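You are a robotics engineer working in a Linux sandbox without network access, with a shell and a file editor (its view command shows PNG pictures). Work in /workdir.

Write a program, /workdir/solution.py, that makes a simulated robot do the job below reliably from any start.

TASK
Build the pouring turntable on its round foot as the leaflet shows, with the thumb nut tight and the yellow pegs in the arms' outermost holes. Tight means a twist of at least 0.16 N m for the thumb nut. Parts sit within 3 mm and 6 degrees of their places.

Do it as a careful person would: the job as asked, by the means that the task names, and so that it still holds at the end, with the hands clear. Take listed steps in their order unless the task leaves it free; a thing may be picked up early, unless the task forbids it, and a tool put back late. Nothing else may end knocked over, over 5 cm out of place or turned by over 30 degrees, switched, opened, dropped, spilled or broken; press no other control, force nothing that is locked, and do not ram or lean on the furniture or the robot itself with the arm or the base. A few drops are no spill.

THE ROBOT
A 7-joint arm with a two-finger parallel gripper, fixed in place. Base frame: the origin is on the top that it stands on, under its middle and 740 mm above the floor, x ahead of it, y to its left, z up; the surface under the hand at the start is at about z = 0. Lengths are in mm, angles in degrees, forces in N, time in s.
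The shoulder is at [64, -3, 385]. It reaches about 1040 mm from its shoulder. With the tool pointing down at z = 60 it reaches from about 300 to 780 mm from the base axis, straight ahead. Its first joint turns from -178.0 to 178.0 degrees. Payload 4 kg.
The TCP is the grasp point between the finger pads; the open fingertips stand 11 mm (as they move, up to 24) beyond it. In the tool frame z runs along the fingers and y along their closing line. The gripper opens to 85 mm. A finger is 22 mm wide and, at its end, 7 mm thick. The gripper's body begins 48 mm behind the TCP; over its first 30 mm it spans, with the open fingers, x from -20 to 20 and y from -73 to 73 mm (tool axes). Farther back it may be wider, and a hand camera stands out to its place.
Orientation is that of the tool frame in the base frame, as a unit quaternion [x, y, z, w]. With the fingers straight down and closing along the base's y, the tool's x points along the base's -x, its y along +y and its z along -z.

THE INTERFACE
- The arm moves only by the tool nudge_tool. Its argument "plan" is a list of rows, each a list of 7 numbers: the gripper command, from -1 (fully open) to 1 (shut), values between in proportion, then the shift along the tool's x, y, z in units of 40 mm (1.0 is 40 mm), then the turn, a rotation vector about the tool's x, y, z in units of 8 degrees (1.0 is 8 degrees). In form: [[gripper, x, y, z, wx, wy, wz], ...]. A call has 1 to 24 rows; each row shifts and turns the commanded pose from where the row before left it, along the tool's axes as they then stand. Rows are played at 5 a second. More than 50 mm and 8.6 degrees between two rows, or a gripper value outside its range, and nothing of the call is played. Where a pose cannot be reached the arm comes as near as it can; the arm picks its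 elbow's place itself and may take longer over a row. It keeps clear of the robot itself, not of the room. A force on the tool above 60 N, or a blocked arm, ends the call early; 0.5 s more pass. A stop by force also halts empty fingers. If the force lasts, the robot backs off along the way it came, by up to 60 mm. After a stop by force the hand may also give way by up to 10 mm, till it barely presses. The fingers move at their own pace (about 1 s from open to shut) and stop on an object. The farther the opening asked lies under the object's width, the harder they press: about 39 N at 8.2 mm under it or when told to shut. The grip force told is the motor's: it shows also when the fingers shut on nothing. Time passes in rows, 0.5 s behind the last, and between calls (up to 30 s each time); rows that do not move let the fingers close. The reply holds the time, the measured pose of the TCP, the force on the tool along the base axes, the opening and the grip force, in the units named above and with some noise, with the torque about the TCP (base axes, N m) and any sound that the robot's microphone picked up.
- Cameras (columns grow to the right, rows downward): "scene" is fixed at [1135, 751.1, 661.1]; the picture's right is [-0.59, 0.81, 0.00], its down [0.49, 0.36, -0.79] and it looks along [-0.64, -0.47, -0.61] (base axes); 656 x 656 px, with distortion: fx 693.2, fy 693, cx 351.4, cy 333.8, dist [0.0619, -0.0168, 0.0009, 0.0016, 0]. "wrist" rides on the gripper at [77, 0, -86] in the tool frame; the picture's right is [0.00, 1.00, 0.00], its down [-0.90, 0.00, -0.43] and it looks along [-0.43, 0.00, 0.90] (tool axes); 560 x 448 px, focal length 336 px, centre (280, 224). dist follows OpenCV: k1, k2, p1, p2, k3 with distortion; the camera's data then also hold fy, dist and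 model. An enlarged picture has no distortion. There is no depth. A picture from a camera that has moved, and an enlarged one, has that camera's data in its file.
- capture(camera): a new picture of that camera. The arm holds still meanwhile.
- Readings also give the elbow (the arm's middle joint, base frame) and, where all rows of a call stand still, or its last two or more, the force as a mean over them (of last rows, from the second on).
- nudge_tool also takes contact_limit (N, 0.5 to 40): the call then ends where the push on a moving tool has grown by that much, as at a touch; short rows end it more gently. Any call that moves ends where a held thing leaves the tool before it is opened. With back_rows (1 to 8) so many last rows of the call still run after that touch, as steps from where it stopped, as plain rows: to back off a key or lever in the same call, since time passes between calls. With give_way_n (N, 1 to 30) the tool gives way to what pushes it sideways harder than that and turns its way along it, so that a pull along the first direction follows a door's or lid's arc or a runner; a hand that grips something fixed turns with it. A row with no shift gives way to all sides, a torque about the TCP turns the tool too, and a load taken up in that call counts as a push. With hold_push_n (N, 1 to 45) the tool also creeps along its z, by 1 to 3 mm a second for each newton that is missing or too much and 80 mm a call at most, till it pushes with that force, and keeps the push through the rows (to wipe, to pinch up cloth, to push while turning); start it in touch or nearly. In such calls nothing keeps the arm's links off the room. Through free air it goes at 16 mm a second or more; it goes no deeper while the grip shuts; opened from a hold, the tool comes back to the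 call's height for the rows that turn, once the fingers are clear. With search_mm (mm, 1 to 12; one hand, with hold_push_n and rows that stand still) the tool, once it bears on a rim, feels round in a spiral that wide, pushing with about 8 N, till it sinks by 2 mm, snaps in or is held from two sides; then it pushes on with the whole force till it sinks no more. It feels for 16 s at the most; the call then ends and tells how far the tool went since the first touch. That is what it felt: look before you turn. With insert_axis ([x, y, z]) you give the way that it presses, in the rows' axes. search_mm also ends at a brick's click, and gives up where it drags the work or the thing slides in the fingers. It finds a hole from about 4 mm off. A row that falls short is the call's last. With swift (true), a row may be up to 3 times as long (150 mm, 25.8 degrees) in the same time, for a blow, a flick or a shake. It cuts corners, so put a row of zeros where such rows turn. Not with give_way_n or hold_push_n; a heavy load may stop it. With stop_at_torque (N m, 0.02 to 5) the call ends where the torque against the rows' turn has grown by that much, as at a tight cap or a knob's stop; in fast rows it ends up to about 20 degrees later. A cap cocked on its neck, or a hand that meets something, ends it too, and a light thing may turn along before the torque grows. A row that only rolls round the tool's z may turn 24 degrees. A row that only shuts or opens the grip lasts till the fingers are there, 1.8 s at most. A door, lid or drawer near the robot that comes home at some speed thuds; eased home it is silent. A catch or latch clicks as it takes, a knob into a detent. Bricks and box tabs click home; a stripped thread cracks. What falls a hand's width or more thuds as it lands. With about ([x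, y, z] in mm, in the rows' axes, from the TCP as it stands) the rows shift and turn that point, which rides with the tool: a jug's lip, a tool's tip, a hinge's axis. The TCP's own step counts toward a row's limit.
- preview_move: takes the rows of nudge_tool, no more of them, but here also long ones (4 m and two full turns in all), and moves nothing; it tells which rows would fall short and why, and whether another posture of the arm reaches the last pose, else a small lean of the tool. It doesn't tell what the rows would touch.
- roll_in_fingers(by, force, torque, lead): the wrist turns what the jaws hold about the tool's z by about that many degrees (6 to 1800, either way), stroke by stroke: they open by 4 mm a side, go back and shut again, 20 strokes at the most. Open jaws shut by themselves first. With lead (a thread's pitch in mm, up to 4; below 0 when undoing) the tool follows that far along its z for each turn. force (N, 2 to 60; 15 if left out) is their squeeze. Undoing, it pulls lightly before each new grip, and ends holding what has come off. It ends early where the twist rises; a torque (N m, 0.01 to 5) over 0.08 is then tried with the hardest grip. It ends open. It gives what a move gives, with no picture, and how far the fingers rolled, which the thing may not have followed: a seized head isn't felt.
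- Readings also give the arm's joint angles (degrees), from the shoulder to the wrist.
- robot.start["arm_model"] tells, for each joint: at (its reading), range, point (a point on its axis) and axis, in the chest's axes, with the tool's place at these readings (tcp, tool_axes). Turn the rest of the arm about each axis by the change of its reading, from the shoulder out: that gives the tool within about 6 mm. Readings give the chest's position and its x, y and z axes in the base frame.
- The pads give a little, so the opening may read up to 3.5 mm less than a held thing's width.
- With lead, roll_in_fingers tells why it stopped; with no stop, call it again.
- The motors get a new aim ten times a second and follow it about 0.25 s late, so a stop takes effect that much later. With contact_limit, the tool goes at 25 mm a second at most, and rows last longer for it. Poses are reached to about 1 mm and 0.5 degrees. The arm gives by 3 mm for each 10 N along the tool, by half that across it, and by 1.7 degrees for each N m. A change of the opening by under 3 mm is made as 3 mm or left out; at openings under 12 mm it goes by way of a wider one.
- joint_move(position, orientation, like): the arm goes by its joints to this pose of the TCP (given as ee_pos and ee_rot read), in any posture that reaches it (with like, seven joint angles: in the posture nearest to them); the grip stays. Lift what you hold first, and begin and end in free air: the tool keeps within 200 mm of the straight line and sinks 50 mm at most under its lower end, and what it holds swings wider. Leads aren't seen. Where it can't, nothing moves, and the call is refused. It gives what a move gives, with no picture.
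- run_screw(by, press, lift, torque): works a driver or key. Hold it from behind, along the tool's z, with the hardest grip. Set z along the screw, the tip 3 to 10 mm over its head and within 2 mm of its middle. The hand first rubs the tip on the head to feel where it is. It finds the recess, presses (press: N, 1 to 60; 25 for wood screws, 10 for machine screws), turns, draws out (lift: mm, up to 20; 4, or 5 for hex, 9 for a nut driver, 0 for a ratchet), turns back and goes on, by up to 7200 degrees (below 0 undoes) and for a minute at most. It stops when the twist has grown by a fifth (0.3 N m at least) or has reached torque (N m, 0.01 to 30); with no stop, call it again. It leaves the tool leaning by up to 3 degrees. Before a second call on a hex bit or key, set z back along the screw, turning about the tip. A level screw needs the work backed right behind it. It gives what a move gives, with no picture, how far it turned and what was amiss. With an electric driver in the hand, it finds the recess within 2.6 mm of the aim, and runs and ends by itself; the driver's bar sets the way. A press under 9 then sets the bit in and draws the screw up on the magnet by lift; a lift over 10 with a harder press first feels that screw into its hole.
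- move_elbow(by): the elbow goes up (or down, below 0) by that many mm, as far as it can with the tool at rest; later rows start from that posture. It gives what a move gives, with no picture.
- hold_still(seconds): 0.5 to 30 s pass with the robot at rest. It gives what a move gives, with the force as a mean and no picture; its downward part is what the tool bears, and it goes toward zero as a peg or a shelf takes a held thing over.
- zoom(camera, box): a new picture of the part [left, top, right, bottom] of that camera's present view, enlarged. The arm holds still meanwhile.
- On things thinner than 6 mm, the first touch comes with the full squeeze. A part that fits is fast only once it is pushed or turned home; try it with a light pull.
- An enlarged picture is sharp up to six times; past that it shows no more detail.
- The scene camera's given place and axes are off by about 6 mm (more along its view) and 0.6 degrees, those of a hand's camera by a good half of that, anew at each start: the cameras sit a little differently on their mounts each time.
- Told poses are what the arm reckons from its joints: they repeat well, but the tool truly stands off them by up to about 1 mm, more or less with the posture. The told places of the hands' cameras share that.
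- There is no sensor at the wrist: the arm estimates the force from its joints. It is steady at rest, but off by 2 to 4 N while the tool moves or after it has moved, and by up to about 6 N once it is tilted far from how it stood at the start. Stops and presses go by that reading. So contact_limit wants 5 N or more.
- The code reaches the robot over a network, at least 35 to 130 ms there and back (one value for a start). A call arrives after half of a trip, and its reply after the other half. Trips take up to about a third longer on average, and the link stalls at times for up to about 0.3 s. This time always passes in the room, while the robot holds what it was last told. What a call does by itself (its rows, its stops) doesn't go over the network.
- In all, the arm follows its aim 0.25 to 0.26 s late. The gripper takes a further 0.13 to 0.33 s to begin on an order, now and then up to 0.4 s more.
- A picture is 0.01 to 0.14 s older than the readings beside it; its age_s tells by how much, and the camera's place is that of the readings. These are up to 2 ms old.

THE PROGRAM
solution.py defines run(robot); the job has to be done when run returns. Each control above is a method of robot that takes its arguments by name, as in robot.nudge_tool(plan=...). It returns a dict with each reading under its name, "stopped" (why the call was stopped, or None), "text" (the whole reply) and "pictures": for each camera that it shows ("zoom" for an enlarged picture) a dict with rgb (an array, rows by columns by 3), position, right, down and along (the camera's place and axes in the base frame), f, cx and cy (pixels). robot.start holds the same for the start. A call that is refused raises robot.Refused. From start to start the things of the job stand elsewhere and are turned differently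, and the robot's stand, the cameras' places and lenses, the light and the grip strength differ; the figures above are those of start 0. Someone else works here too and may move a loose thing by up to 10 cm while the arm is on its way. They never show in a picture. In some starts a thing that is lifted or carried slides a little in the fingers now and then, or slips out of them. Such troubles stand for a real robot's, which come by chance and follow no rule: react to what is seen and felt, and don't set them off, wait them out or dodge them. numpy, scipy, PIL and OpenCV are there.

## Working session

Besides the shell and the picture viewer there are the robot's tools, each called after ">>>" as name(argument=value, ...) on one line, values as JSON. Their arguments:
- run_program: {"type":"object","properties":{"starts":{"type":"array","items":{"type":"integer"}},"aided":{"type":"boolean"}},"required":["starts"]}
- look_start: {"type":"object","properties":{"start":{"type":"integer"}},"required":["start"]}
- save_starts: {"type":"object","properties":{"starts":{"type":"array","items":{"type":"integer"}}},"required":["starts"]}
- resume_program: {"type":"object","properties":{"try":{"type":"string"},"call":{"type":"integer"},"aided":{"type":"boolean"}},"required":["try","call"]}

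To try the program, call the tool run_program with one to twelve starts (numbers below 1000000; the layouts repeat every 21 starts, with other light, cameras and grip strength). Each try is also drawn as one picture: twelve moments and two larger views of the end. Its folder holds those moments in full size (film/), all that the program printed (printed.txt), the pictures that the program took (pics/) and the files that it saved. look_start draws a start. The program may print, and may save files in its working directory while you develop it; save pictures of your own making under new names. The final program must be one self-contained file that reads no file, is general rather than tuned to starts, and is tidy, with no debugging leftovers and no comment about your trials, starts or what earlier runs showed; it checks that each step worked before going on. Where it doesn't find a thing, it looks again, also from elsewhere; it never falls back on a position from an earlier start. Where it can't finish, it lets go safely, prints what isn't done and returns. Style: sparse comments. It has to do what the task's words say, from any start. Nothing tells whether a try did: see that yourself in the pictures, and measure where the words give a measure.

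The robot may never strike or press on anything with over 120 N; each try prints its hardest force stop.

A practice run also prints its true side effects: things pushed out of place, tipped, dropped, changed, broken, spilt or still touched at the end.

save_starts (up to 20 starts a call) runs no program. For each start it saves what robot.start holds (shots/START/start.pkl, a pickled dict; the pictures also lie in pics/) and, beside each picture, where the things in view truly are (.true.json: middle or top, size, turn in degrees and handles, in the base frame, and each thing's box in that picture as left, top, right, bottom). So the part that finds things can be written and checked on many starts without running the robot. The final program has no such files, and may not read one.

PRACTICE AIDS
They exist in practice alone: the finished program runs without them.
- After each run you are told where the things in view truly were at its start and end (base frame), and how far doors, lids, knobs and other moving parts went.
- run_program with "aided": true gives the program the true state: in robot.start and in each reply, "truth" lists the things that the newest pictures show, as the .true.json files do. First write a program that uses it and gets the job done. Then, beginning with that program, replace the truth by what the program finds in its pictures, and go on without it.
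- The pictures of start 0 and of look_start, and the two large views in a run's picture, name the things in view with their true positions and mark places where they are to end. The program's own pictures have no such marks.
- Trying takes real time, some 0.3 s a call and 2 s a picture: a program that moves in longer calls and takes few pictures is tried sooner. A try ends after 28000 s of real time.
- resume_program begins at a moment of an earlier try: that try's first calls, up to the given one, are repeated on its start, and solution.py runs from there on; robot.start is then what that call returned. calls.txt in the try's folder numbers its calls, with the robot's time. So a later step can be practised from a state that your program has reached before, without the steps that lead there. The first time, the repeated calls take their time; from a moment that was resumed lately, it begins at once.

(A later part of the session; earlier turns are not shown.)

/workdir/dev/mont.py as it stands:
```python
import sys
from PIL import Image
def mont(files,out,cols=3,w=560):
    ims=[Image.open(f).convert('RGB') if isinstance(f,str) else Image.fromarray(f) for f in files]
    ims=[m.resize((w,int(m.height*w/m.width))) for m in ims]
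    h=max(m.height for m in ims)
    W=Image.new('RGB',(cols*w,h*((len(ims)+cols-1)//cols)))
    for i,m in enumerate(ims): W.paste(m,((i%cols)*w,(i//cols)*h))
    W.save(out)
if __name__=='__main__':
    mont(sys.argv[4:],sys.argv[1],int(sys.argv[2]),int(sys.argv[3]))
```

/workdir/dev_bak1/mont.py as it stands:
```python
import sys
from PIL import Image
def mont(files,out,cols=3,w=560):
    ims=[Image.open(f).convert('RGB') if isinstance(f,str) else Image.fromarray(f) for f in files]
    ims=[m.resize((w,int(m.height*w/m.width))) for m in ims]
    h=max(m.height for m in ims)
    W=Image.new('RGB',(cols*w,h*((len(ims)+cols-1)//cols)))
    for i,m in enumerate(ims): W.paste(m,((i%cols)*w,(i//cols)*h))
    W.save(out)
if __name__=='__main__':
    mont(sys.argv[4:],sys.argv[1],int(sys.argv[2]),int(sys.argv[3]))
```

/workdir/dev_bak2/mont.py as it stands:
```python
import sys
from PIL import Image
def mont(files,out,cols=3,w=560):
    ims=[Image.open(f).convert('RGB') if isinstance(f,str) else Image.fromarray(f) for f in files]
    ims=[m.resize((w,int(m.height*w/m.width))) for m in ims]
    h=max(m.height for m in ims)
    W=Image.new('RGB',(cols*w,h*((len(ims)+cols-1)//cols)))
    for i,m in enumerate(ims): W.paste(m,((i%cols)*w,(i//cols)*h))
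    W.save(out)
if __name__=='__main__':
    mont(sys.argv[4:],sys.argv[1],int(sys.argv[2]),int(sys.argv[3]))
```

```bash
cd /workdir; awk '/install thumb nut/,0' runs/016_start3/log.txt | grep -v '^    scan' | cut -c1-260 | sed -n '36,140p'
```

```text
* placed thumb nut [ 0.05 -0.   -4.81] 0.44 [0.75 0.14]
  >> t 282.2 [532.9, 118.8, 175.1] yaw -63 F [1.2, -0.6, -1.2] w 85.2 j [41, 45, 44, 97, -39, 53, -43] 
  [v57 t=282.2 real=353 off=[-0.54  0.39 -0.08] noise=0.062 light=197]
  >> t 287.5 [560.2, 320.4, 324.8] yaw 90 F [-0.6, -1.4, -0.6] w 85.2 j [37, 42, 10, 58, -6, 79, 61] 
  [v58 t=287.5 real=358 off=[-0.87  0.71  0.21] noise=0.085 light=173]
  >> t 290.6 [230.2, 340.8, 325.4] yaw 90 F [1.5, -1.2, -0.3] w 85.2 j [68, 14, 6, 105, -1, 60, 28] 
  [v59 t=290.6 real=360 off=[-0.53  0.74  0.07] noise=0.087 light=173]
  >> t 293.7 [402.4, 238.1, 157.9] yaw 35 F [0.8, -1.0, 0.3] w 60.5 j [46, 35, 17, 111, -18, 35, 17] 
  [v60 t=293.7 real=363 off=[-0.84  0.28  0.44] noise=0.059 light=163]
    fit v60 thumb nut: [401.47 238.   100.4 ] yaw 0.0 tilt 0.0 score 0.56 [0.47 0.64]
    fit v60 thumb nut: [399.93 236.76  97.96] yaw 0.0 tilt 1.8 score 0.72 [0.62 0.81]
  >> t 295.6 [399.9, 236.9, 140.8] yaw 35 F [1.8, -1.5, 0.5] w 40.5 j [46, 37, 16, 112, -19, 32, 18] 
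  [v61 t=295.6 real=364 off=[-0.66  0.58  0.06] noise=0.071 light=118]
    fit v61 thumb nut: [399.57 236.71  98.01] yaw 0.0 tilt 1.8 score 0.63 [0.5  0.76]
    fit v61 thumb nut: [402.01 238.55 102.12] yaw 0.0 tilt 1.8 score 0.50 [0.45 0.54]
    fit v61 thumb nut: [399.39 236.6   97.64] yaw 0.0 tilt 1.2 score 0.63 [0.5  0.77]
  >> t 296.7 [400.0, 236.7, 140.6] yaw 35 F [0.4, 0.0, -0.2] w 40.5 j [46, 37, 16, 112, -18, 32, 17] 
  >> t 298.1 [399.7, 237.0, 118.4] yaw 35 F [0.1, 0.0, -0.5] w 40.5 j [45, 40, 14, 113, -20, 28, 18] 
  >> t 299.3 [399.3, 236.8, 110.6] yaw 35 F [0.3, -0.6, -0.8] w 40.5 j [44, 41, 14, 113, -20, 27, 18] 
  >> t 300.7 [399.3, 236.9, 110.7] yaw 35 F [0.3, -0.5, -0.7] w 29.2 j [44, 41, 14, 113, -20, 27, 18] 
* picked thumb nut 29.2 [-0.27  0.19 -0.03] lean 0.0 bend 26.1 part [399.6 236.7  98. ]
  >> t 301.8 [399.7, 237.0, 140.7] yaw 35 F [0.6, -1.4, -1.2] w 29.2 j [46, 37, 16, 112, -18, 32, 17] 
  >> t 304.2 [465.9, 193.6, 144.7] yaw 62 F [0.9, 0.0, 0.1] w 29.2 j [32, 40, 10, 103, -10, 38, 46] 
  [v62 t=304.2 real=380 off=[-0.71  0.55 -0.04] noise=0.078 light=146]
    fit v62 thumb nut: [465.84 193.8  132.45] yaw 27.7 tilt 0.4 score 0.63 [0.47 0.79]
    fit v62 thumb nut: [465.83 193.79 132.44] yaw 27.7 tilt 0.4 score 0.64 [0.47 0.8 ]
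    fit v62 thumb nut: [465.83 193.79 132.44] yaw 27.7 tilt 0.4 score 0.63 [0.47 0.79]
    fit v62 thumb nut: [465.69 193.7  132.21] yaw 27.7 tilt 0.4 score 0.66 [0.5  0.81]
    fit v62 thumb nut: [465.07 192.6  130.62] yaw 27.7 tilt 1.5 score 0.65 [0.53 0.78]
    fit v62 thumb nut: [467.04 195.78 137.8 ] yaw 27.5 tilt 9.0 score 0.69 [0.95 0.44]
    fit v62 thumb nut: [465.28 192.92 135.31] yaw 27.4 tilt 5.7 score 0.43 [0.62 0.23]
    fit v62 thumb nut: [466.99 195.72 137.71] yaw 27.5 tilt 9.1 score 0.69 [0.93 0.45]
    fit v62 thumb nut: [464.33 191.21 133.86] yaw 26.5 tilt 15.6 score 0.59 [0.68 0.51]
* held thumb nut expected [ 0.1   0.   12.69] moved [ 2.5   0.07 -5.69] [-1.49 -8.82 -0.  ] 0.69
  [v63 t=304.2 real=381 off=[-0.81  0.54 -0.03] noise=0.063 light=140]
    fit v63 spindle: [478.26 216.89 104.  ] yaw 0.0 tilt 0.0 score 0.99 [0.97 1.   1.   0.97]
  >> t 306.2 [477.1, 213.6, 133.9] yaw 63 F [0.4, -1.7, 0.2] w 29.2 j [23, 40, 2, 106, -16, 30, 54] 
  >> t 307.8 [476.5, 213.2, 127.5] yaw 63 F [0.3, -2.4, -1.2] w 29.2 j [23, 41, 1, 106, -16, 29, 54] 
  >> t 309.4 [477.5, 214.2, 117.3] yaw 63 F [1.6, -1.0, 0.4] w 29.2 j [23, 42, 1, 106, -16, 27, 54] !! ["stopped in row 5: the force on the tool changed by as much as was asked; the commanded pose now lies on the row's line, as far along as the tool got"]
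* down thumb nut 0 left [0.66 0.51 4.7 ] short 0
  >> t 389.6 [475.4, 211.1, 130.0] yaw -56 F [-0.6, -1.3, 0.3] w 0.0 j [31, 41, 14, 108, -32, 31, -49] !! ['fingers rolled: 879.0', 'strokes: 6', 'stopped: the grip shut on nothing']
  >> t 391.2 [475.4, 211.1, 130.0] yaw -56 F [-0.6, -1.3, 0.4] w 40.0 j [31, 41, 14, 108, -32, 31, -49] 
  >> t 392.7 [474.6, 211.2, 175.0] yaw -56 F [-0.1, -0.5, 0.6] w 40.0 j [34, 36, 17, 106, -29, 37, -53] 
  [v64 t=392.7 real=644 off=[-0.78  0.21  0.07] noise=0.063 light=170]
    fit v64 thumb nut: [478.48 217.02 102.18] yaw 72.4 tilt 0.0 score 0.68 [0.6  0.75]
    fit v64 thumb nut: [478.49 216.93 104.51] yaw 72.4 tilt 0.0 score 0.55 [0.9  0.21]
    fit v64 thumb nut: [478.39 216.95 112.05] yaw 72.4 tilt 0.0 score 0.21 [0.28 0.15]
* placed thumb nut [ 0.24  0.05 -1.49] 0.55 [0.9  0.21]
  >> t 396.0 [478.1, 216.6, 117.5] yaw 28 F [0.2, -1.6, 0.5] w 40.0 j [27, 44, 0, 101, -1, 34, 1] 
  >> t 461.5 [478.5, 217.2, 119.4] yaw 177 F [1.3, -1.5, -0.5] w 43.5 j [57, 52, 48, 102, -50, 48, -167] !! ['fingers rolled: 930.0', 'strokes: 6']
  >> t 522.3 [477.9, 216.5, 120.5] yaw 177 F [-0.1, -0.9, -0.8] w 43.5 j [58, 53, 49, 102, -50, 49, -167] !! ['fingers rolled: 720.0', 'strokes: 5']
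  >> t 582.7 [477.1, 217.1, 123.2] yaw 177 F [0.5, 0.6, -1.3] w 43.5 j [58, 52, 49, 102, -50, 49, -167] !! ['fingers rolled: 720.0', 'strokes: 5']
  >> t 621.5 [478.6, 218.1, 129.2] yaw -3 F [2.3, -0.9, -1.4] w 0.0 j [30, 42, 3, 100, -3, 36, -28] !! ['stops so far: 1, the hardest at 60 N', 'stopped: the force on the tool passed its limit at 60 N (the readings are from after the stop); the commanded pose 
  >> t 622.9 [478.5, 218.1, 129.1] yaw -3 F [2.1, -0.6, -1.6] w 40.0 j [30, 43, 3, 100, -3, 36, -28] !! ['stops so far: 1, the hardest at 60 N']
  >> t 624.4 [479.4, 218.4, 174.2] yaw -3 F [1.0, 0.0, 0.1] w 40.0 j [30, 38, 4, 99, -2, 42, -28] !! ['stops so far: 1, the hardest at 60 N']
  [v65 t=624.4 real=1197 off=[-0.4   0.24  0.27] noise=0.068 light=144]
    fit v65 thumb nut: [478.22 217.04 102.13] yaw 72.4 tilt 0.0 score 0.59 [0.6  0.59]
    fit v65 thumb nut: [478.26 217.03 103.1 ] yaw 72.4 tilt 0.0 score 0.51 [0.38 0.65]
    fit v65 thumb nut: [478.25 216.75 113.13] yaw 72.4 tilt 0.0 score 0.25 [0.35 0.15]
* placed thumb nut [ 0.    0.14 -2.9 ] 0.51 [0.38 0.65]
  >> t 627.7 [478.0, 217.7, 116.2] yaw 28 F [0.8, -1.3, 0.2] w 40.0 j [24, 44, -4, 101, 5, 34, -4] !! ['stops so far: 1, the hardest at 60 N']
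  >> t 692.3 [478.4, 217.0, 117.5] yaw 177 F [-0.2, -1.1, 0.1] w 44.5 j [57, 53, 48, 102, -51, 49, -166] !! ['stops so far: 1, the hardest at 60 N', 'fingers rolled: 930.0', 'strokes: 6']
  >> t 752.4 [477.4, 216.9, 119.1] yaw 177 F [0.9, -0.8, 0.1] w 44.0 j [58, 53, 49, 102, -51, 49, -167] !! ['stops so far: 1, the hardest at 60 N', 'fingers rolled: 720.0', 'strokes: 5']
  >> t 812.6 [477.9, 216.5, 121.0] yaw 176 F [0.8, 0.6, -1.0] w 43.5 j [58, 52, 49, 102, -51, 49, -167] !! ['stops so far: 1, the hardest at 60 N', 'fingers rolled: 720.0', 'strokes: 5']
  >> t 872.4 [478.6, 216.4, 122.6] yaw 176 F [1.6, 0.6, 0.4] w 44.5 j [58, 53, 50, 102, -50, 50, -168] !! ['stops so far: 1, the hardest at 60 N', 'fingers rolled: 720.0', 'strokes: 5']
  >> t 939.2 [478.3, 218.0, 126.7] yaw -5 F [1.8, -0.6, 2.4] w 17.5 j [31, 43, 4, 100, -3, 36, -30] !! ['stops so far: 1, the hardest at 60 N', 'fingers rolled: 540.0', 'strokes: 4', 'stopped: the grip shut on nothing']
  >> t 940.9 [478.3, 217.9, 126.6] yaw -5 F [1.5, -1.0, 2.0] w 40.5 j [31, 43, 4, 100, -3, 36, -30] !! ['stops so far: 1, the hardest at 60 N']
  >> t 942.5 [478.2, 217.3, 171.7] yaw -5 F [2.1, -0.1, 0.1] w 40.5 j [31, 38, 5, 99, -2, 42, -30] !! ['stops so far: 1, the hardest at 60 N']
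  [v66 t=942.5 real=1906 off=[-0.44  0.28  0.25] noise=0.067 light=150]
    fit v66 thumb nut: [478.35 217.18 102.76] yaw 72.4 tilt 0.0 score 0.58 [0.5  0.66]
    fit v66 thumb nut: [478.35 217.29 103.4 ] yaw 72.4 tilt 0.0 score 0.51 [0.42 0.6 ]
    fit v66 thumb nut: [478.3  217.15 107.03] yaw 72.4 tilt 0.0 score 0.48 [0.8  0.16]
* placed thumb nut [ 0.09  0.4  -2.6 ] 0.51 [0.42 0.6 ]
  >> t 945.7 [478.0, 217.1, 115.6] yaw 28 F [0.2, -0.9, 1.8] w 40.5 j [24, 44, -4, 101, 5, 34, -4] !! ['stops so far: 1, the hardest at 60 N']
  >> t 1010.7 [478.1, 216.7, 118.8] yaw 177 F [0.1, -0.8, 0.1] w 44.8 j [57, 52, 48, 102, -51, 49, -166] !! ['stops so far: 1, the hardest at 60 N', 'fingers rolled: 930.0', 'strokes: 6']
  >> t 1071.1 [478.1, 216.3, 121.3] yaw 177 F [1.5, 0.1, 0.0] w 44.5 j [57, 52, 49, 102, -51, 49, -167] !! ['stops so far: 1, the hardest at 60 N', 'fingers rolled: 720.0', 'strokes: 5']
  >> t 1131.6 [476.5, 217.2, 122.8] yaw 176 F [0.1, 0.2, -1.0] w 44.8 j [58, 52, 49, 102, -50, 50, -168] !! ['stops so far: 1, the hardest at 60 N', 'fingers rolled: 720.0', 'strokes: 5']
  >> t 1204.6 [478.0, 219.3, 126.1] yaw 176 F [-0.2, 0.1, 0.6] w 44.8 j [58, 52, 49, 101, -49, 51, -169] !! ['stops so far: 1, the hardest at 60 N', 'fingers rolled: 720.0', 'strokes: 5']
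  >> t 1255.7 [478.7, 217.2, 129.3] yaw -4 F [-0.1, -0.5, 1.1] w 0.0 j [30, 42, 4, 101, -2, 36, -29] !! ['stops so far: 1, the hardest at 60 N', 'fingers rolled: 360.0', 'strokes: 3', 'stopped: the grip shut on nothing']
  >> t 1257.3 [478.6, 217.1, 129.2] yaw -4 F [0.3, -0.4, 0.4] w 40.0 j [30, 42, 4, 101, -2, 36, -29] !! ['stops so far: 1, the hardest at 60 N']
  >> t 1258.8 [478.5, 217.2, 174.0] yaw -4 F [-0.2, -1.5, -0.9] w 40.0 j [30, 38, 4, 99, -2, 42, -29] !! ['stops so far: 1, the hardest at 60 N']
  [v67 t=1258.8 real=2720 off=[-0.64 -0.05  0.05] noise=0.068 light=145]
    fit v67 thumb nut: [478.34 217.33 103.39] yaw 72.4 tilt 0.0 score 0.53 [0.47 0.59]
    fit v67 thumb nut: [478.37 217.35 103.47] yaw 72.4 tilt 0.0 score 0.50 [0.4  0.59]
    fit v67 thumb nut: [478.34 217.06 106.66] yaw 72.4 tilt 0.0 score 0.47 [0.72 0.22]
* placed thumb nut [ 0.09  0.44 -2.61] 0.53 [0.47 0.59]
  >> t 1262.1 [477.7, 217.5, 116.6] yaw 28 F [0.0, -0.5, 1.2] w 40.0 j [24, 44, -4, 101, 5, 34, -4] !! ['stops so far: 1, the hardest at 60 N']
  >> t 1327.0 [477.8, 216.4, 118.3] yaw 177 F [0.3, -0.3, 0.7] w 44.8 j [57, 53, 49, 102, -51, 49, -166] !! ['stops so far: 1, the hardest at 60 N', 'fingers rolled: 930.0', 'strokes: 6']
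  >> t 1387.7 [478.6, 215.7, 119.5] yaw 177 F [0.9, -0.3, 0.5] w 44.5 j [57, 53, 49, 102, -51, 50, -167] !! ['stops so far: 1, the hardest at 60 N', 'fingers rolled: 720.0', 'strokes: 5']
  >> t 1448.1 [478.1, 216.5, 120.6] yaw 176 F [1.0, 0.6, -0.2] w 44.0 j [57, 52, 49, 102, -51, 49, -167] !! ['stops so far: 1, the hardest at 60 N', 'fingers rolled: 720.0', 'strokes: 5']
  >> t 1508.5 [478.1, 216.9, 122.7] yaw 176 F [0.4, -0.6, 0.6] w 43.5 j [57, 52, 48, 102, -50, 50, -167] !! ['stops so far: 1, the hardest at 60 N', 'fingers rolled: 720.0', 'strokes: 5']
  >> t 1575.2 [477.9, 214.0, 125.8] yaw 176 F [-0.3, -0.6, -0.8] w 42.8 j [56, 51, 48, 102, -50, 50, -167] !! ['stops so far: 1, the hardest at 60 N', 'fingers rolled: 720.0', 'strokes: 5']
  >> t 1650.9 [478.8, 215.9, 126.1] yaw 176 F [0.9, 0.7, -0.2] w 26.5 j [56, 51, 47, 103, -50, 49, -167] !! ['stops so far: 1, the hardest at 60 N', 'fingers rolled: 720.0', 'strokes: 5']
  >> t 1652.3 [478.8, 215.9, 126.0] yaw 176 F [0.9, 0.7, -0.2] w 40.5 j [56, 51, 47, 103, -50, 49, -167] !! ['stops so far: 1, the hardest at 60 N']
  >> t 1653.8 [479.4, 216.4, 172.1] yaw 176 F [0.2, 0.1, -1.6] w 40.5 j [60, 48, 54, 101, -48, 56, -169] !! ['stops so far: 1, the hardest at 60 N']
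  [v68 t=1653.8 real=3681 off=[-1.18  0.44  0.23] noise=0.069 light=142]
    fit v68 thumb nut: [478.16 216.52 104.5 ] yaw 72.4 tilt 0.0 score 0.58 [0.53 0.63]
    fit v68 thumb nut: [478.17 216.39 105.03] yaw 72.4 tilt 0.0 score 0.59 [0.57 0.6 ]
    fit v68 thumb nut: [478.18 216.2  106.79] yaw 72.4 tilt 0.0 score 0.56 [0.88 0.25]
* placed thumb nut [-0.08 -0.5  -0.97] 0.59 [0.57 0.6 ]
  >> t 1659.4 [479.2, 216.1, 124.0] yaw 4 F [-0.2, -0.3, 0.7] w 40.5 j [29, 43, 3, 100, -4, 35, -19] !! ['stops so far: 1, the hardest at 60 N']
  >> t 1660.7 [478.8, 215.9, 117.3] yaw 27 F [0.2, -0.2, 1.8] w 40.5 j [25, 44, -2, 101, 3, 34, -2] !! ['stops so far: 1, the hardest at 60 N']
  >> t 1726.0 [478.5, 216.9, 121.1] yaw 177 F [0.3, 0.2, -0.3] w 44.8 j [57, 52, 48, 102, -50, 49, -167] !! ['stops so far: 1, the hardest at 60 N', 'fingers rolled: 930.0', 'strokes: 6']
  >> t 1786.7 [478.4, 216.5, 121.9] yaw 177 F [-0.1, -0.4, -0.8] w 44.8 j [57, 52, 49, 102, -50, 49, -167] !! ['stops so far: 1, the hardest at 60 N', 'fingers rolled: 720.0', 'strokes: 5']
  >> t 1846.8 [477.9, 216.5, 123.1] yaw 176 F [-1.4, -0.4, -0.2] w 44.8 j [57, 52, 49, 102, -51, 49, -168] !! ['stops so far: 1, the hardest at 60 N', 'fingers rolled: 720.0', 'strokes: 5']
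```

```bash
cd /workdir/runs/016_start3; python3 ../../dev/mont.py /tmp/m.png 3 560 o054.jpg o055.jpg o056.jpg $(ls o0[56]*.jpg | tail -n +8 | head -3); ls o0[5-9]*
```

```text
o050.jpg
o051.jpg
o052.jpg
o053.jpg
o054.jpg
o055.jpg
o056.jpg
o060.jpg
o061.jpg
o062.jpg
o063.jpg
o064.jpg
o065.jpg
o066.jpg
o067.jpg
o068.jpg
o069.jpg
o070.jpg
o071.jpg
o072.jpg
o073.jpg
o074.jpg
o075.jpg
```

View /tmp/m.png

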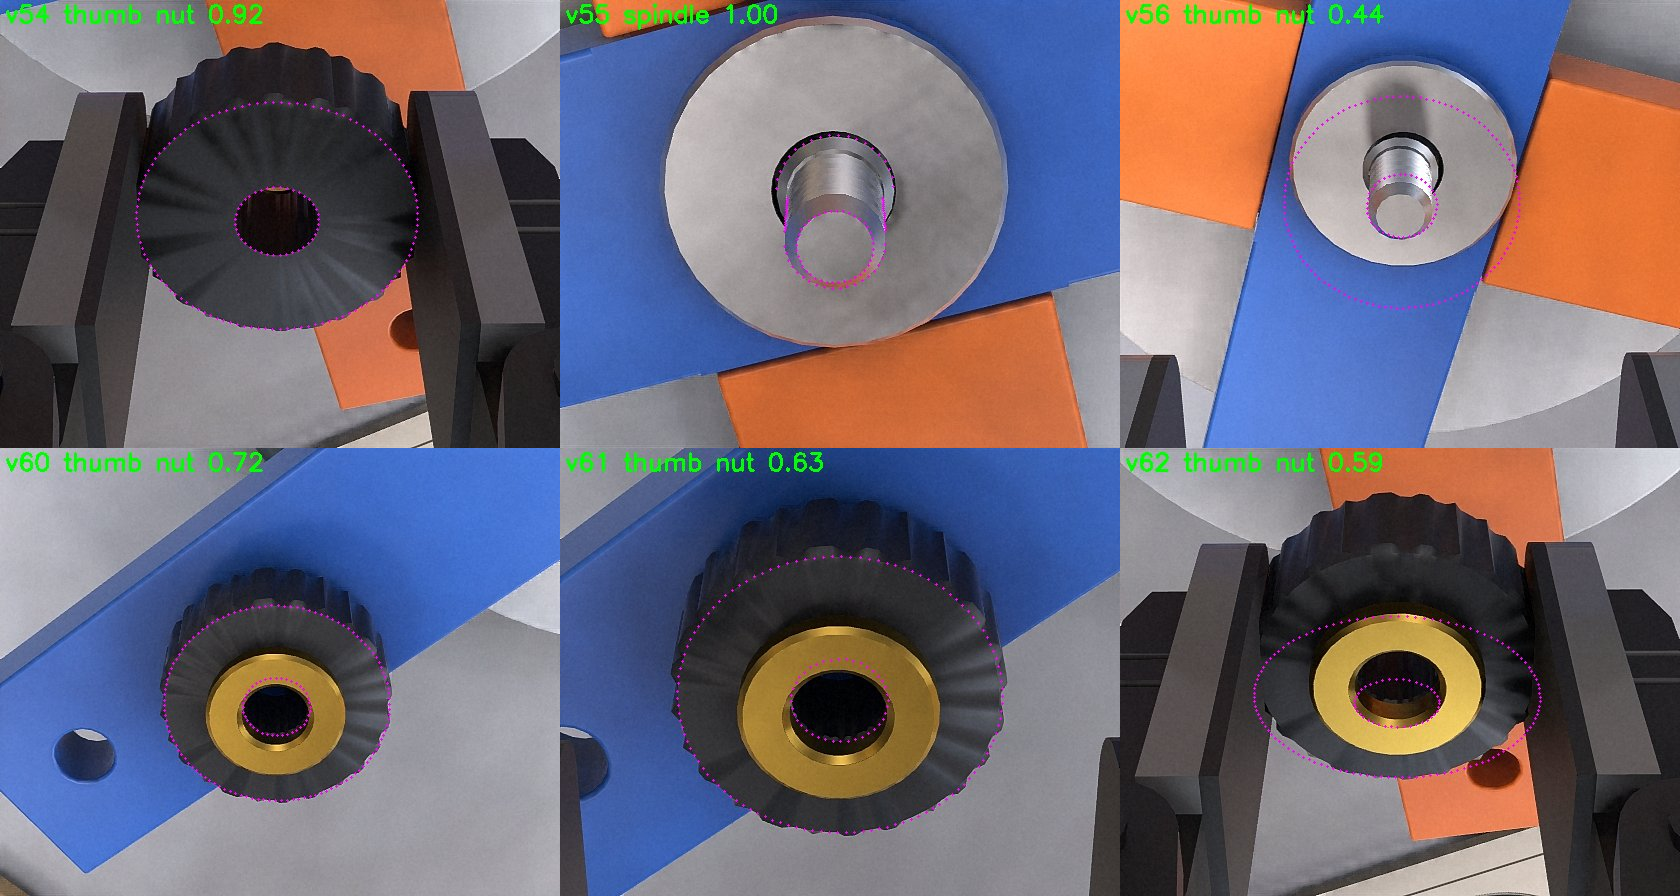

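```bash
cd /workdir; grep -E '^\* (down|held|placed)' runs/016_start3/log.txt | head -32 | cut -c1-120; grep -n ' 251.4 \| 275.7 \| 230.1 ' runs/016_start3/calls.txt; for r in runs/01[2346]_*; do echo $r; grep -A4 -m1 '^\* down thumb' $r/log.txt | cut -c1-220; grep -B1 -m1 '^\* down thumb' $r/log.txt | head -1 | cut -c1-100; done 2>/dev/null | grep -v 'stopped in row' | cut -c1-200 | head -90
```

```text
* held brass spacer expected [-0.01  0.   14.64] moved [-0.24 -0.13  0.63] [-0.  0.  0.] 0.99
* down brass spacer 0 left [ 0.04 -0.09  6.83] short 6.7
* placed brass spacer [ 0.16 -0.12 -1.05] 0.77 [0.64 0.7  0.96]
* held thrust bearing expected [-0.35  0.   14.6 ] moved [-0.26 -0.13  0.44] [-0.  0.  0.] 0.96
* down thrust bearing 0 left [ 0.13  0.43 48.37] short 0
* down thrust bearing 1 left [-0.27  0.13 -0.93] short 0
* placed thrust bearing [-0.26  0.03  0.48] 0.82 [0.64 0.89 0.93]
* held hub expected [-2.8   0.    4.83] moved [-0.2  -0.13  0.7 ] [-0.   -0.   -0.11] 0.96
* down hub 0 left [ 0.55 -0.47 -1.18] short 0
* placed hub [ 0.05 -0.52 -0.95] 0.91 [0.9  0.83 0.92 0.88 1.  ]
* held drip guard expected [-2.31  0.   14.85] moved [ 0.57 -0.13  2.11] [ 0.77 -0.54  3.76] 1.0
* down drip guard 0 left [ 0.24 -0.21 -0.09] short 0
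* placed drip guard [-0.11 -0.22 -0.35] 0.73 [0.65 0.61 0.94]
* held short arm expected [32.66  0.   19.57] moved [0.78 0.02 0.28] [-3.16 -0.52 -0.33] 0.85
* down short arm 0 left [ 0.25  0.04 -0.76] short 0
* placed short arm [ 0.4  -0.11 -1.63] 0.73 [0.54 1.   1.   0.14 0.54 0.88  nan 1.  ]
* held long arm expected [32.1   0.   16.52] moved [-0.38  0.14  0.93] [-0.5  -0.15 -0.17] 0.99
* down long arm 0 left [ 0.19  0.22 -0.63] short 0
* placed long arm [ 0.09  0.4  -1.49] 0.75 [0.96 0.99 0.07 1.    nan  nan  nan]
* held steel washer expected [-0.64  0.   15.53] moved [-0.29 -0.13  0.4 ] [-0.  0.  0.] 1.0
* down steel washer 0 left [0.31 0.04 3.47] short 3.8
* placed steel washer [-0.41 -0.3  -0.95] 0.88 [0.81 0.99 0.85]
* held thumb nut expected [-0.27  0.   12.62] moved [-0.63 -0.16  1.21] [ 0. -0.  0.] 0.93
* down thumb nut 0 left [0.31 0.07 9.67] short 0
* placed thumb nut [ 0.05 -0.   -4.81] 0.44 [0.75 0.14]
* held thumb nut expected [ 0.1   0.   12.69] moved [ 2.5   0.07 -5.69] [-1.49 -8.82 -0.  ] 0.69
* down thumb nut 0 left [0.66 0.51 4.7 ] short 0
* placed thumb nut [ 0.24  0.05 -1.49] 0.55 [0.9  0.21]
* placed thumb nut [ 0.    0.14 -2.9 ] 0.51 [0.38 0.65]
* placed thumb nut [ 0.09  0.4  -2.6 ] 0.51 [0.42 0.6 ]
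* placed thumb nut [ 0.09  0.44 -2.61] 0.53 [0.47 0.59]
* placed thumb nut [-0.08 -0.5  -0.97] 0.59 [0.57 0.6 ]
154:154 230.1 s nudge_tool
155:155 230.1 s zoom
171:171 251.4 s nudge_tool
172:172 275.7 s roll_in_fingers
runs/012_start0
runs/012_start15
runs/012_start4
* down thumb nut 0 left [-0.33 -0.26  7.15] short 0 True
  >> t 338.9 [400.5, 224.9, 123.1] yaw 173 F [0.7, 0.6, 1.0] w 44.7 j [66, 48, 50, 115, -55, 44, -168] !! ['fingers rolled: 970.0', 'strokes: 6']
  >> t 400.0 [400.9, 224.8, 121.1] yaw 173 F [0.4, 0.9, 0.0] w 44.7 j [65, 48, 49, 115, -56, 43, -167] !! ['fingers rolled: 720.0', 'strokes: 5']
  >> t 454.1 [400.1, 224.4, 121.7] yaw -54 F [-0.4, 0.4, 0.2] w 44.7 j [44, 39, 16, 115, -23, 27, -64] !! ['fingers rolled: 450.0', 'strokes: 5', 'stopped: the twist at the wrist rose to the torque as
  >> t 455.3 [400.1, 224.4, 121.7] yaw -54 F [-0.4, 0.4, 0.2] w 40.8 j [44, 39, 16, 115, -23, 27, -64] 
  >> t 272.6 [400.4, 224.5, 126.1] yaw 64 F [-0.8, -0.3, 2.2] w 30.0 j [29, 38, -5, 114, 7, 27, 23] 
runs/012_start9
* down thumb nut 0 left [-0.07  0.16  9.49] short 0 True
  >> t 328.8 [411.9, 269.4, 128.5] yaw -173 F [-1.7, -2.6, -0.3] w 44.8 j [68, 49, 49, 108, -51, 47, -165] !! ['fingers rolled: 960.0', 'strokes: 6']
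  >> t 388.9 [411.9, 269.4, 126.7] yaw -173 F [-0.5, -0.5, 2.3] w 42.9 j [68, 49, 48, 107, -50, 47, -165] !! ['fingers rolled: 720.0', 'strokes: 5']
  >> t 457.9 [411.6, 269.5, 124.4] yaw -103 F [-1.4, -0.8, 0.5] w 43.2 j [57, 44, 30, 107, -34, 38, -108] !! ['fingers rolled: 682.0', 'strokes: 6', 'stopped: the twist at the wrist rose to the torque
  >> t 459.2 [411.6, 269.5, 124.4] yaw -103 F [-1.4, -0.7, 0.5] w 40.3 j [57, 44, 30, 107, -34, 38, -108] 
  >> t 263.7 [411.7, 270.4, 129.5] yaw 68 F [-1.5, 0.9, -1.1] w 29.6 j [39, 40, 3, 106, -3, 32, 33] 
runs/013_start0
* down thumb nut 0 left [-0.07 -0.15  7.56] short 0 True
  >> t 357.9 [437.1, 211.4, 123.1] yaw 169 F [0.4, -2.7, 1.9] w 43.7 j [64, 51, 53, 110, -55, 48, -171] !! ['fingers rolled: 970.0', 'strokes: 6']
  >> t 417.9 [436.5, 211.5, 120.7] yaw 179 F [1.3, -1.1, 0.4] w 43.7 j [61, 50, 49, 110, -52, 46, -162] !! ['fingers rolled: 710.0', 'strokes: 5']
  >> t 470.8 [437.0, 211.5, 119.3] yaw -47 F [-0.9, -1.5, 1.1] w 43.2 j [41, 42, 16, 108, -18, 32, -59] !! ['fingers rolled: 450.0', 'strokes: 5', 'stopped: the twist at the wrist rose to the torque a
  >> t 472.1 [437.0, 211.5, 119.3] yaw -47 F [-0.8, -1.7, 0.7] w 40.3 j [41, 42, 16, 108, -18, 32, -59] 
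  >> t 292.6 [436.6, 211.0, 126.6] yaw 59 F [2.6, -0.7, 1.0] w 29.5 j [44, 41, 22, 110, -27, 33, 55]
runs/013_start1
* down thumb nut 0 left [0.13 0.02 8.33] short 0 True
  >> t 324.1 [452.0, 270.9, 123.7] yaw -176 F [1.7, -0.3, 1.7] w 44.0 j [64, 52, 48, 101, -51, 50, -166] !! ['fingers rolled: 960.0', 'strokes: 6']
  >> t 384.9 [451.2, 271.0, 122.0] yaw -176 F [-0.6, -1.3, 0.8] w 43.6 j [63, 51, 46, 101, -49, 49, -168] !! ['fingers rolled: 720.0', 'strokes: 5']
  >> t 438.8 [451.8, 270.6, 121.2] yaw -40 F [1.9, -0.6, 1.6] w 43.6 j [42, 44, 12, 101, -16, 36, -59] !! ['fingers rolled: 450.0', 'strokes: 5', 'stopped: the twist at the wrist rose to the torque as
  >> t 440.0 [451.8, 270.6, 121.2] yaw -40 F [1.9, -0.7, 1.5] w 40.4 j [42, 44, 12, 101, -16, 36, -59] 
  >> t 258.6 [451.4, 271.0, 126.5] yaw 64 F [1.2, -1.1, -0.2] w 29.6 j [40, 43, 9, 100, -10, 36, 38]
runs/013_start15
* down thumb nut 0 left [-0.08 -0.    8.03] short 0 True
  >> t 400.8 [466.3, 225.0, 123.4] yaw 179 F [-0.4, -0.4, 0.8] w 44.9 j [58, 51, 48, 104, -51, 48, -165] !! ['fingers rolled: 960.0', 'strokes: 6']
  >> t 460.9 [465.8, 225.1, 121.2] yaw 179 F [0.6, -0.8, 0.8] w 44.9 j [59, 52, 48, 104, -51, 48, -166] !! ['fingers rolled: 720.0', 'strokes: 5']
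  >> t 514.5 [465.6, 224.9, 119.1] yaw -51 F [-0.6, 0.3, 0.2] w 44.9 j [40, 43, 16, 103, -19, 34, -63] !! ['fingers rolled: 450.0', 'strokes: 5', 'stopped: the twist at the wrist rose to the torque as
  >> t 515.5 [465.6, 224.9, 119.1] yaw -51 F [-0.5, 0.1, 0.1] w 40.0 j [40, 44, 16, 103, -19, 34, -63] 
  >> t 336.1 [465.6, 224.7, 126.0] yaw 59 F [-1.6, 0.1, 2.5] w 30.0 j [20, 43, -12, 102, 15, 35, 16]
runs/013_start2
runs/013_start3
runs/013_start5
runs/013_start6
* down thumb nut 0 left [0.23 0.24 8.21] short 0 True
  >> t 415.6 [468.2, 261.2, 123.2] yaw -177 F [-3.1, 0.0, 1.7] w 44.9 j [63, 54, 50, 100, -51, 51, -167] !! ['fingers rolled: 960.0', 'strokes: 6']
  >> t 476.7 [467.0, 261.2, 120.7] yaw -178 F [-2.0, -0.9, 0.9] w 44.9 j [62, 53, 47, 100, -49, 50, -169] !! ['fingers rolled: 720.0', 'strokes: 5']
  >> t 530.4 [466.9, 261.6, 119.4] yaw -54 F [-1.6, 0.3, 0.5] w 44.9 j [44, 45, 17, 99, -19, 38, -70] !! ['fingers rolled: 451.0', 'strokes: 5', 'stopped: the twist at the wrist rose to the torque ask
  >> t 531.4 [467.0, 261.6, 119.3] yaw -54 F [-1.6, 0.3, 0.5] w 40.8 j [44, 45, 17, 99, -19, 38, -70] 
  >> t 349.8 [467.4, 260.8, 126.3] yaw 62 F [-2.1, -1.1, 2.3] w 30.0 j [52, 47, 31, 99, -34, 42, 59]
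runs/013_start7
* down thumb nut 0 left [-0.3   0.09  8.69] short 0 True
  >> t 348.5 [419.0, 226.5, 122.3] yaw 172 F [2.7, 0.6, 0.3] w 44.8 j [65, 50, 51, 112, -55, 46, -169] !! ['fingers rolled: 970.0', 'strokes: 6']
  >> t 409.8 [418.6, 226.3, 120.3] yaw -178 F [1.2, -0.2, -0.1] w 44.8 j [62, 48, 47, 112, -54, 44, -160] !! ['fingers rolled: 710.0', 'strokes: 5']
  >> t 480.9 [419.4, 226.0, 118.7] yaw -79 F [1.8, 0.6, -1.1] w 44.8 j [47, 42, 23, 111, -31, 32, -81] !! ['fingers rolled: 656.0', 'strokes: 6', 'stopped: the twist at the wrist rose to the torque as
  >> t 481.9 [419.4, 226.0, 118.7] yaw -79 F [1.9, 0.5, -1.1] w 39.7 j [47, 42, 23, 111, -31, 32, -81] 
  >> t 283.0 [419.2, 226.9, 127.0] yaw 63 F [1.8, 1.1, 2.5] w 30.1 j [33, 39, 2, 110, -2, 30, 32] !!
runs/014_start1
* down thumb nut 0 left [-0.05  0.21  8.27] short 0 True
  >> t 326.9 [451.9, 270.9, 123.2] yaw -175 F [1.1, -0.6, 0.9] w 44.8 j [63, 52, 48, 101, -50, 50, -166] !! ['fingers rolled: 960.0', 'strokes: 6']
  >> t 387.3 [452.2, 271.0, 122.0] yaw -175 F [0.8, -0.8, -1.4] w 44.8 j [63, 52, 46, 101, -49, 49, -168] !! ['fingers rolled: 720.0', 'strokes: 5']
  >> t 440.9 [451.6, 271.6, 120.0] yaw -45 F [1.1, -1.4, 0.8] w 44.8 j [44, 45, 14, 99, -16, 38, -64] !! ['fingers rolled: 450.0', 'strokes: 5', 'stopped: the twist at the wrist rose to the torque ask
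  >> t 442.1 [451.6, 271.5, 120.0] yaw -45 F [1.2, -1.4, 0.8] w 39.6 j [44, 45, 14, 99, -16, 38, -64] 
  >> t 261.9 [451.4, 271.4, 125.5] yaw 65 F [0.0, -1.1, 0.5] w 30.0 j [38, 43, 6, 100, -6, 36, 35] !
runs/014_start2
* down thumb nut 0 left [ 0.21 -0.05  8.1 ] short 0 True
  >> t 416.3 [409.2, 259.9, 124.8] yaw -173 F [-0.2, -0.8, -0.7] w 44.3 j [67, 48, 47, 110, -53, 44, -161] !! ['fingers rolled: 960.0', 'strokes: 6']
  >> t 478.0 [409.7, 260.2, 123.7] yaw -173 F [-1.0, -0.6, -1.4] w 44.8 j [66, 48, 46, 110, -51, 44, -163] !! ['fingers rolled: 720.0', 'strokes: 5']
  >> t 532.1 [409.1, 260.7, 123.6] yaw -36 F [-1.4, -1.1, -0.5] w 43.5 j [45, 40, 12, 110, -17, 30, -57] !! ['fingers rolled: 450.0', 'strokes: 5', 'stopped: the twist at the wrist rose to the torque 
  >> t 533.3 [409.1, 260.7, 123.6] yaw -36 F [-1.5, -1.1, -0.6] w 40.5 j [45, 40, 12, 110, -17, 30, -57] 
  >> t 350.2 [409.6, 260.8, 126.5] yaw 67 F [-0.1, -1.0, -0.1] w 29.7 j [35, 40, 0, 108, 1, 31, 29] 
runs/016_start3
* down thumb nut 0 left [0.31 0.07 9.67] short 0
  >> t 275.7 [478.4, 216.8, 127.4] yaw -3 F [0.3, -1.2, -0.2] w 0.0 j [44, 45, 27, 102, -30, 40, -3] !! ['fingers rolled: 240.0', 'strokes: 2', 'stopped: the grip shut on nothing']
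  >> t 277.0 [478.4, 216.8, 127.3] yaw -3 F [1.3, -0.7, -0.1] w 40.0 j [44, 45, 27, 102, -30, 40, -3] 
  >> t 278.6 [479.0, 216.8, 172.3] yaw -3 F [1.2, -0.8, -0.3] w 40.0 j [46, 40, 29, 100, -26, 46, -6] 
  [v56 t=278.6 real=350 off=[-0.56  0.3   0.23] noise=0.060 light=162]
  >> t 251.4 [479.3, 217.5, 129.5] yaw 57 F [-0.7, -1.8, -0.3] w 30.0 j [42, 44, 24, 101, -27, 39, 5
runs/016_start5
* down thumb nut 0 left [ 0.02 -0.52  6.61] short 0
  >> t 393.6 [424.7, 250.5, 124.0] yaw -176 F [-0.1, -0.9, -0.2] w 44.0 j [65, 50, 49, 107, -51, 48, -164] !! ['fingers rolled: 960.0', 'strokes: 6']
  >> t 455.7 [424.1, 250.5, 122.4] yaw -176 F [0.6, -0.9, -1.2] w 43.7 j [65, 50, 48, 107, -51, 47, -165] !! ['fingers rolled: 720.0', 'strokes: 5']
  >> t 508.7 [423.9, 251.0, 121.0] yaw -39 F [-1.1, -0.6, -0.3] w 43.7 j [44, 42, 14, 106, -16, 34, -58] !! ['fingers rolled: 451.0', 'strokes: 5', 'stopped: the twist at the wrist rose to the torque 
  >> t 509.9 [423.9, 251.0, 121.0] yaw -39 F [-1.0, -0.7, -0.2] w 39.5 j [44, 42, 14, 106, -16, 34, -58] 
  >> t 327.5 [424.6, 250.6, 126.0] yaw 64 F [0.8, -0.2, 1.7] w 29.7 j [36, 41, 3, 106, -4, 32, 34] !
runs/016_start6
* down thumb nut 0 left [0.52 0.42 8.7 ] short 0
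  >> t 412.0 [465.6, 260.0, 125.2] yaw -177 F [-2.3, 0.7, 2.2] w 44.9 j [62, 53, 49, 100, -51, 51, -166] !! ['fingers rolled: 960.0', 'strokes: 6']
  >> t 472.4 [465.5, 260.4, 123.8] yaw -177 F [-1.5, 1.0, 1.8] w 44.9 j [61, 52, 47, 99, -48, 50, -169] !! ['fingers rolled: 720.0', 'strokes: 5']
  >> t 526.4 [465.4, 260.9, 122.7] yaw -61 F [-0.7, 0.7, 0.9] w 44.9 j [44, 45, 18, 98, -20, 39, -75] !! ['fingers rolled: 451.0', 'strokes: 5', 'stopped: the twist at the wrist rose to the torque ask
  >> t 527.5 [465.5, 260.9, 122.6] yaw -61 F [-0.7, 0.6, 1.0] w 39.6 j [44, 45, 18, 98, -20, 39, -75] 
  >> t 346.9 [465.9, 260.5, 127.1] yaw 62 F [-2.2, -0.7, 1.3] w 30.0 j [47, 45, 23, 99, -26, 40, 52]
runs/016_start8
```

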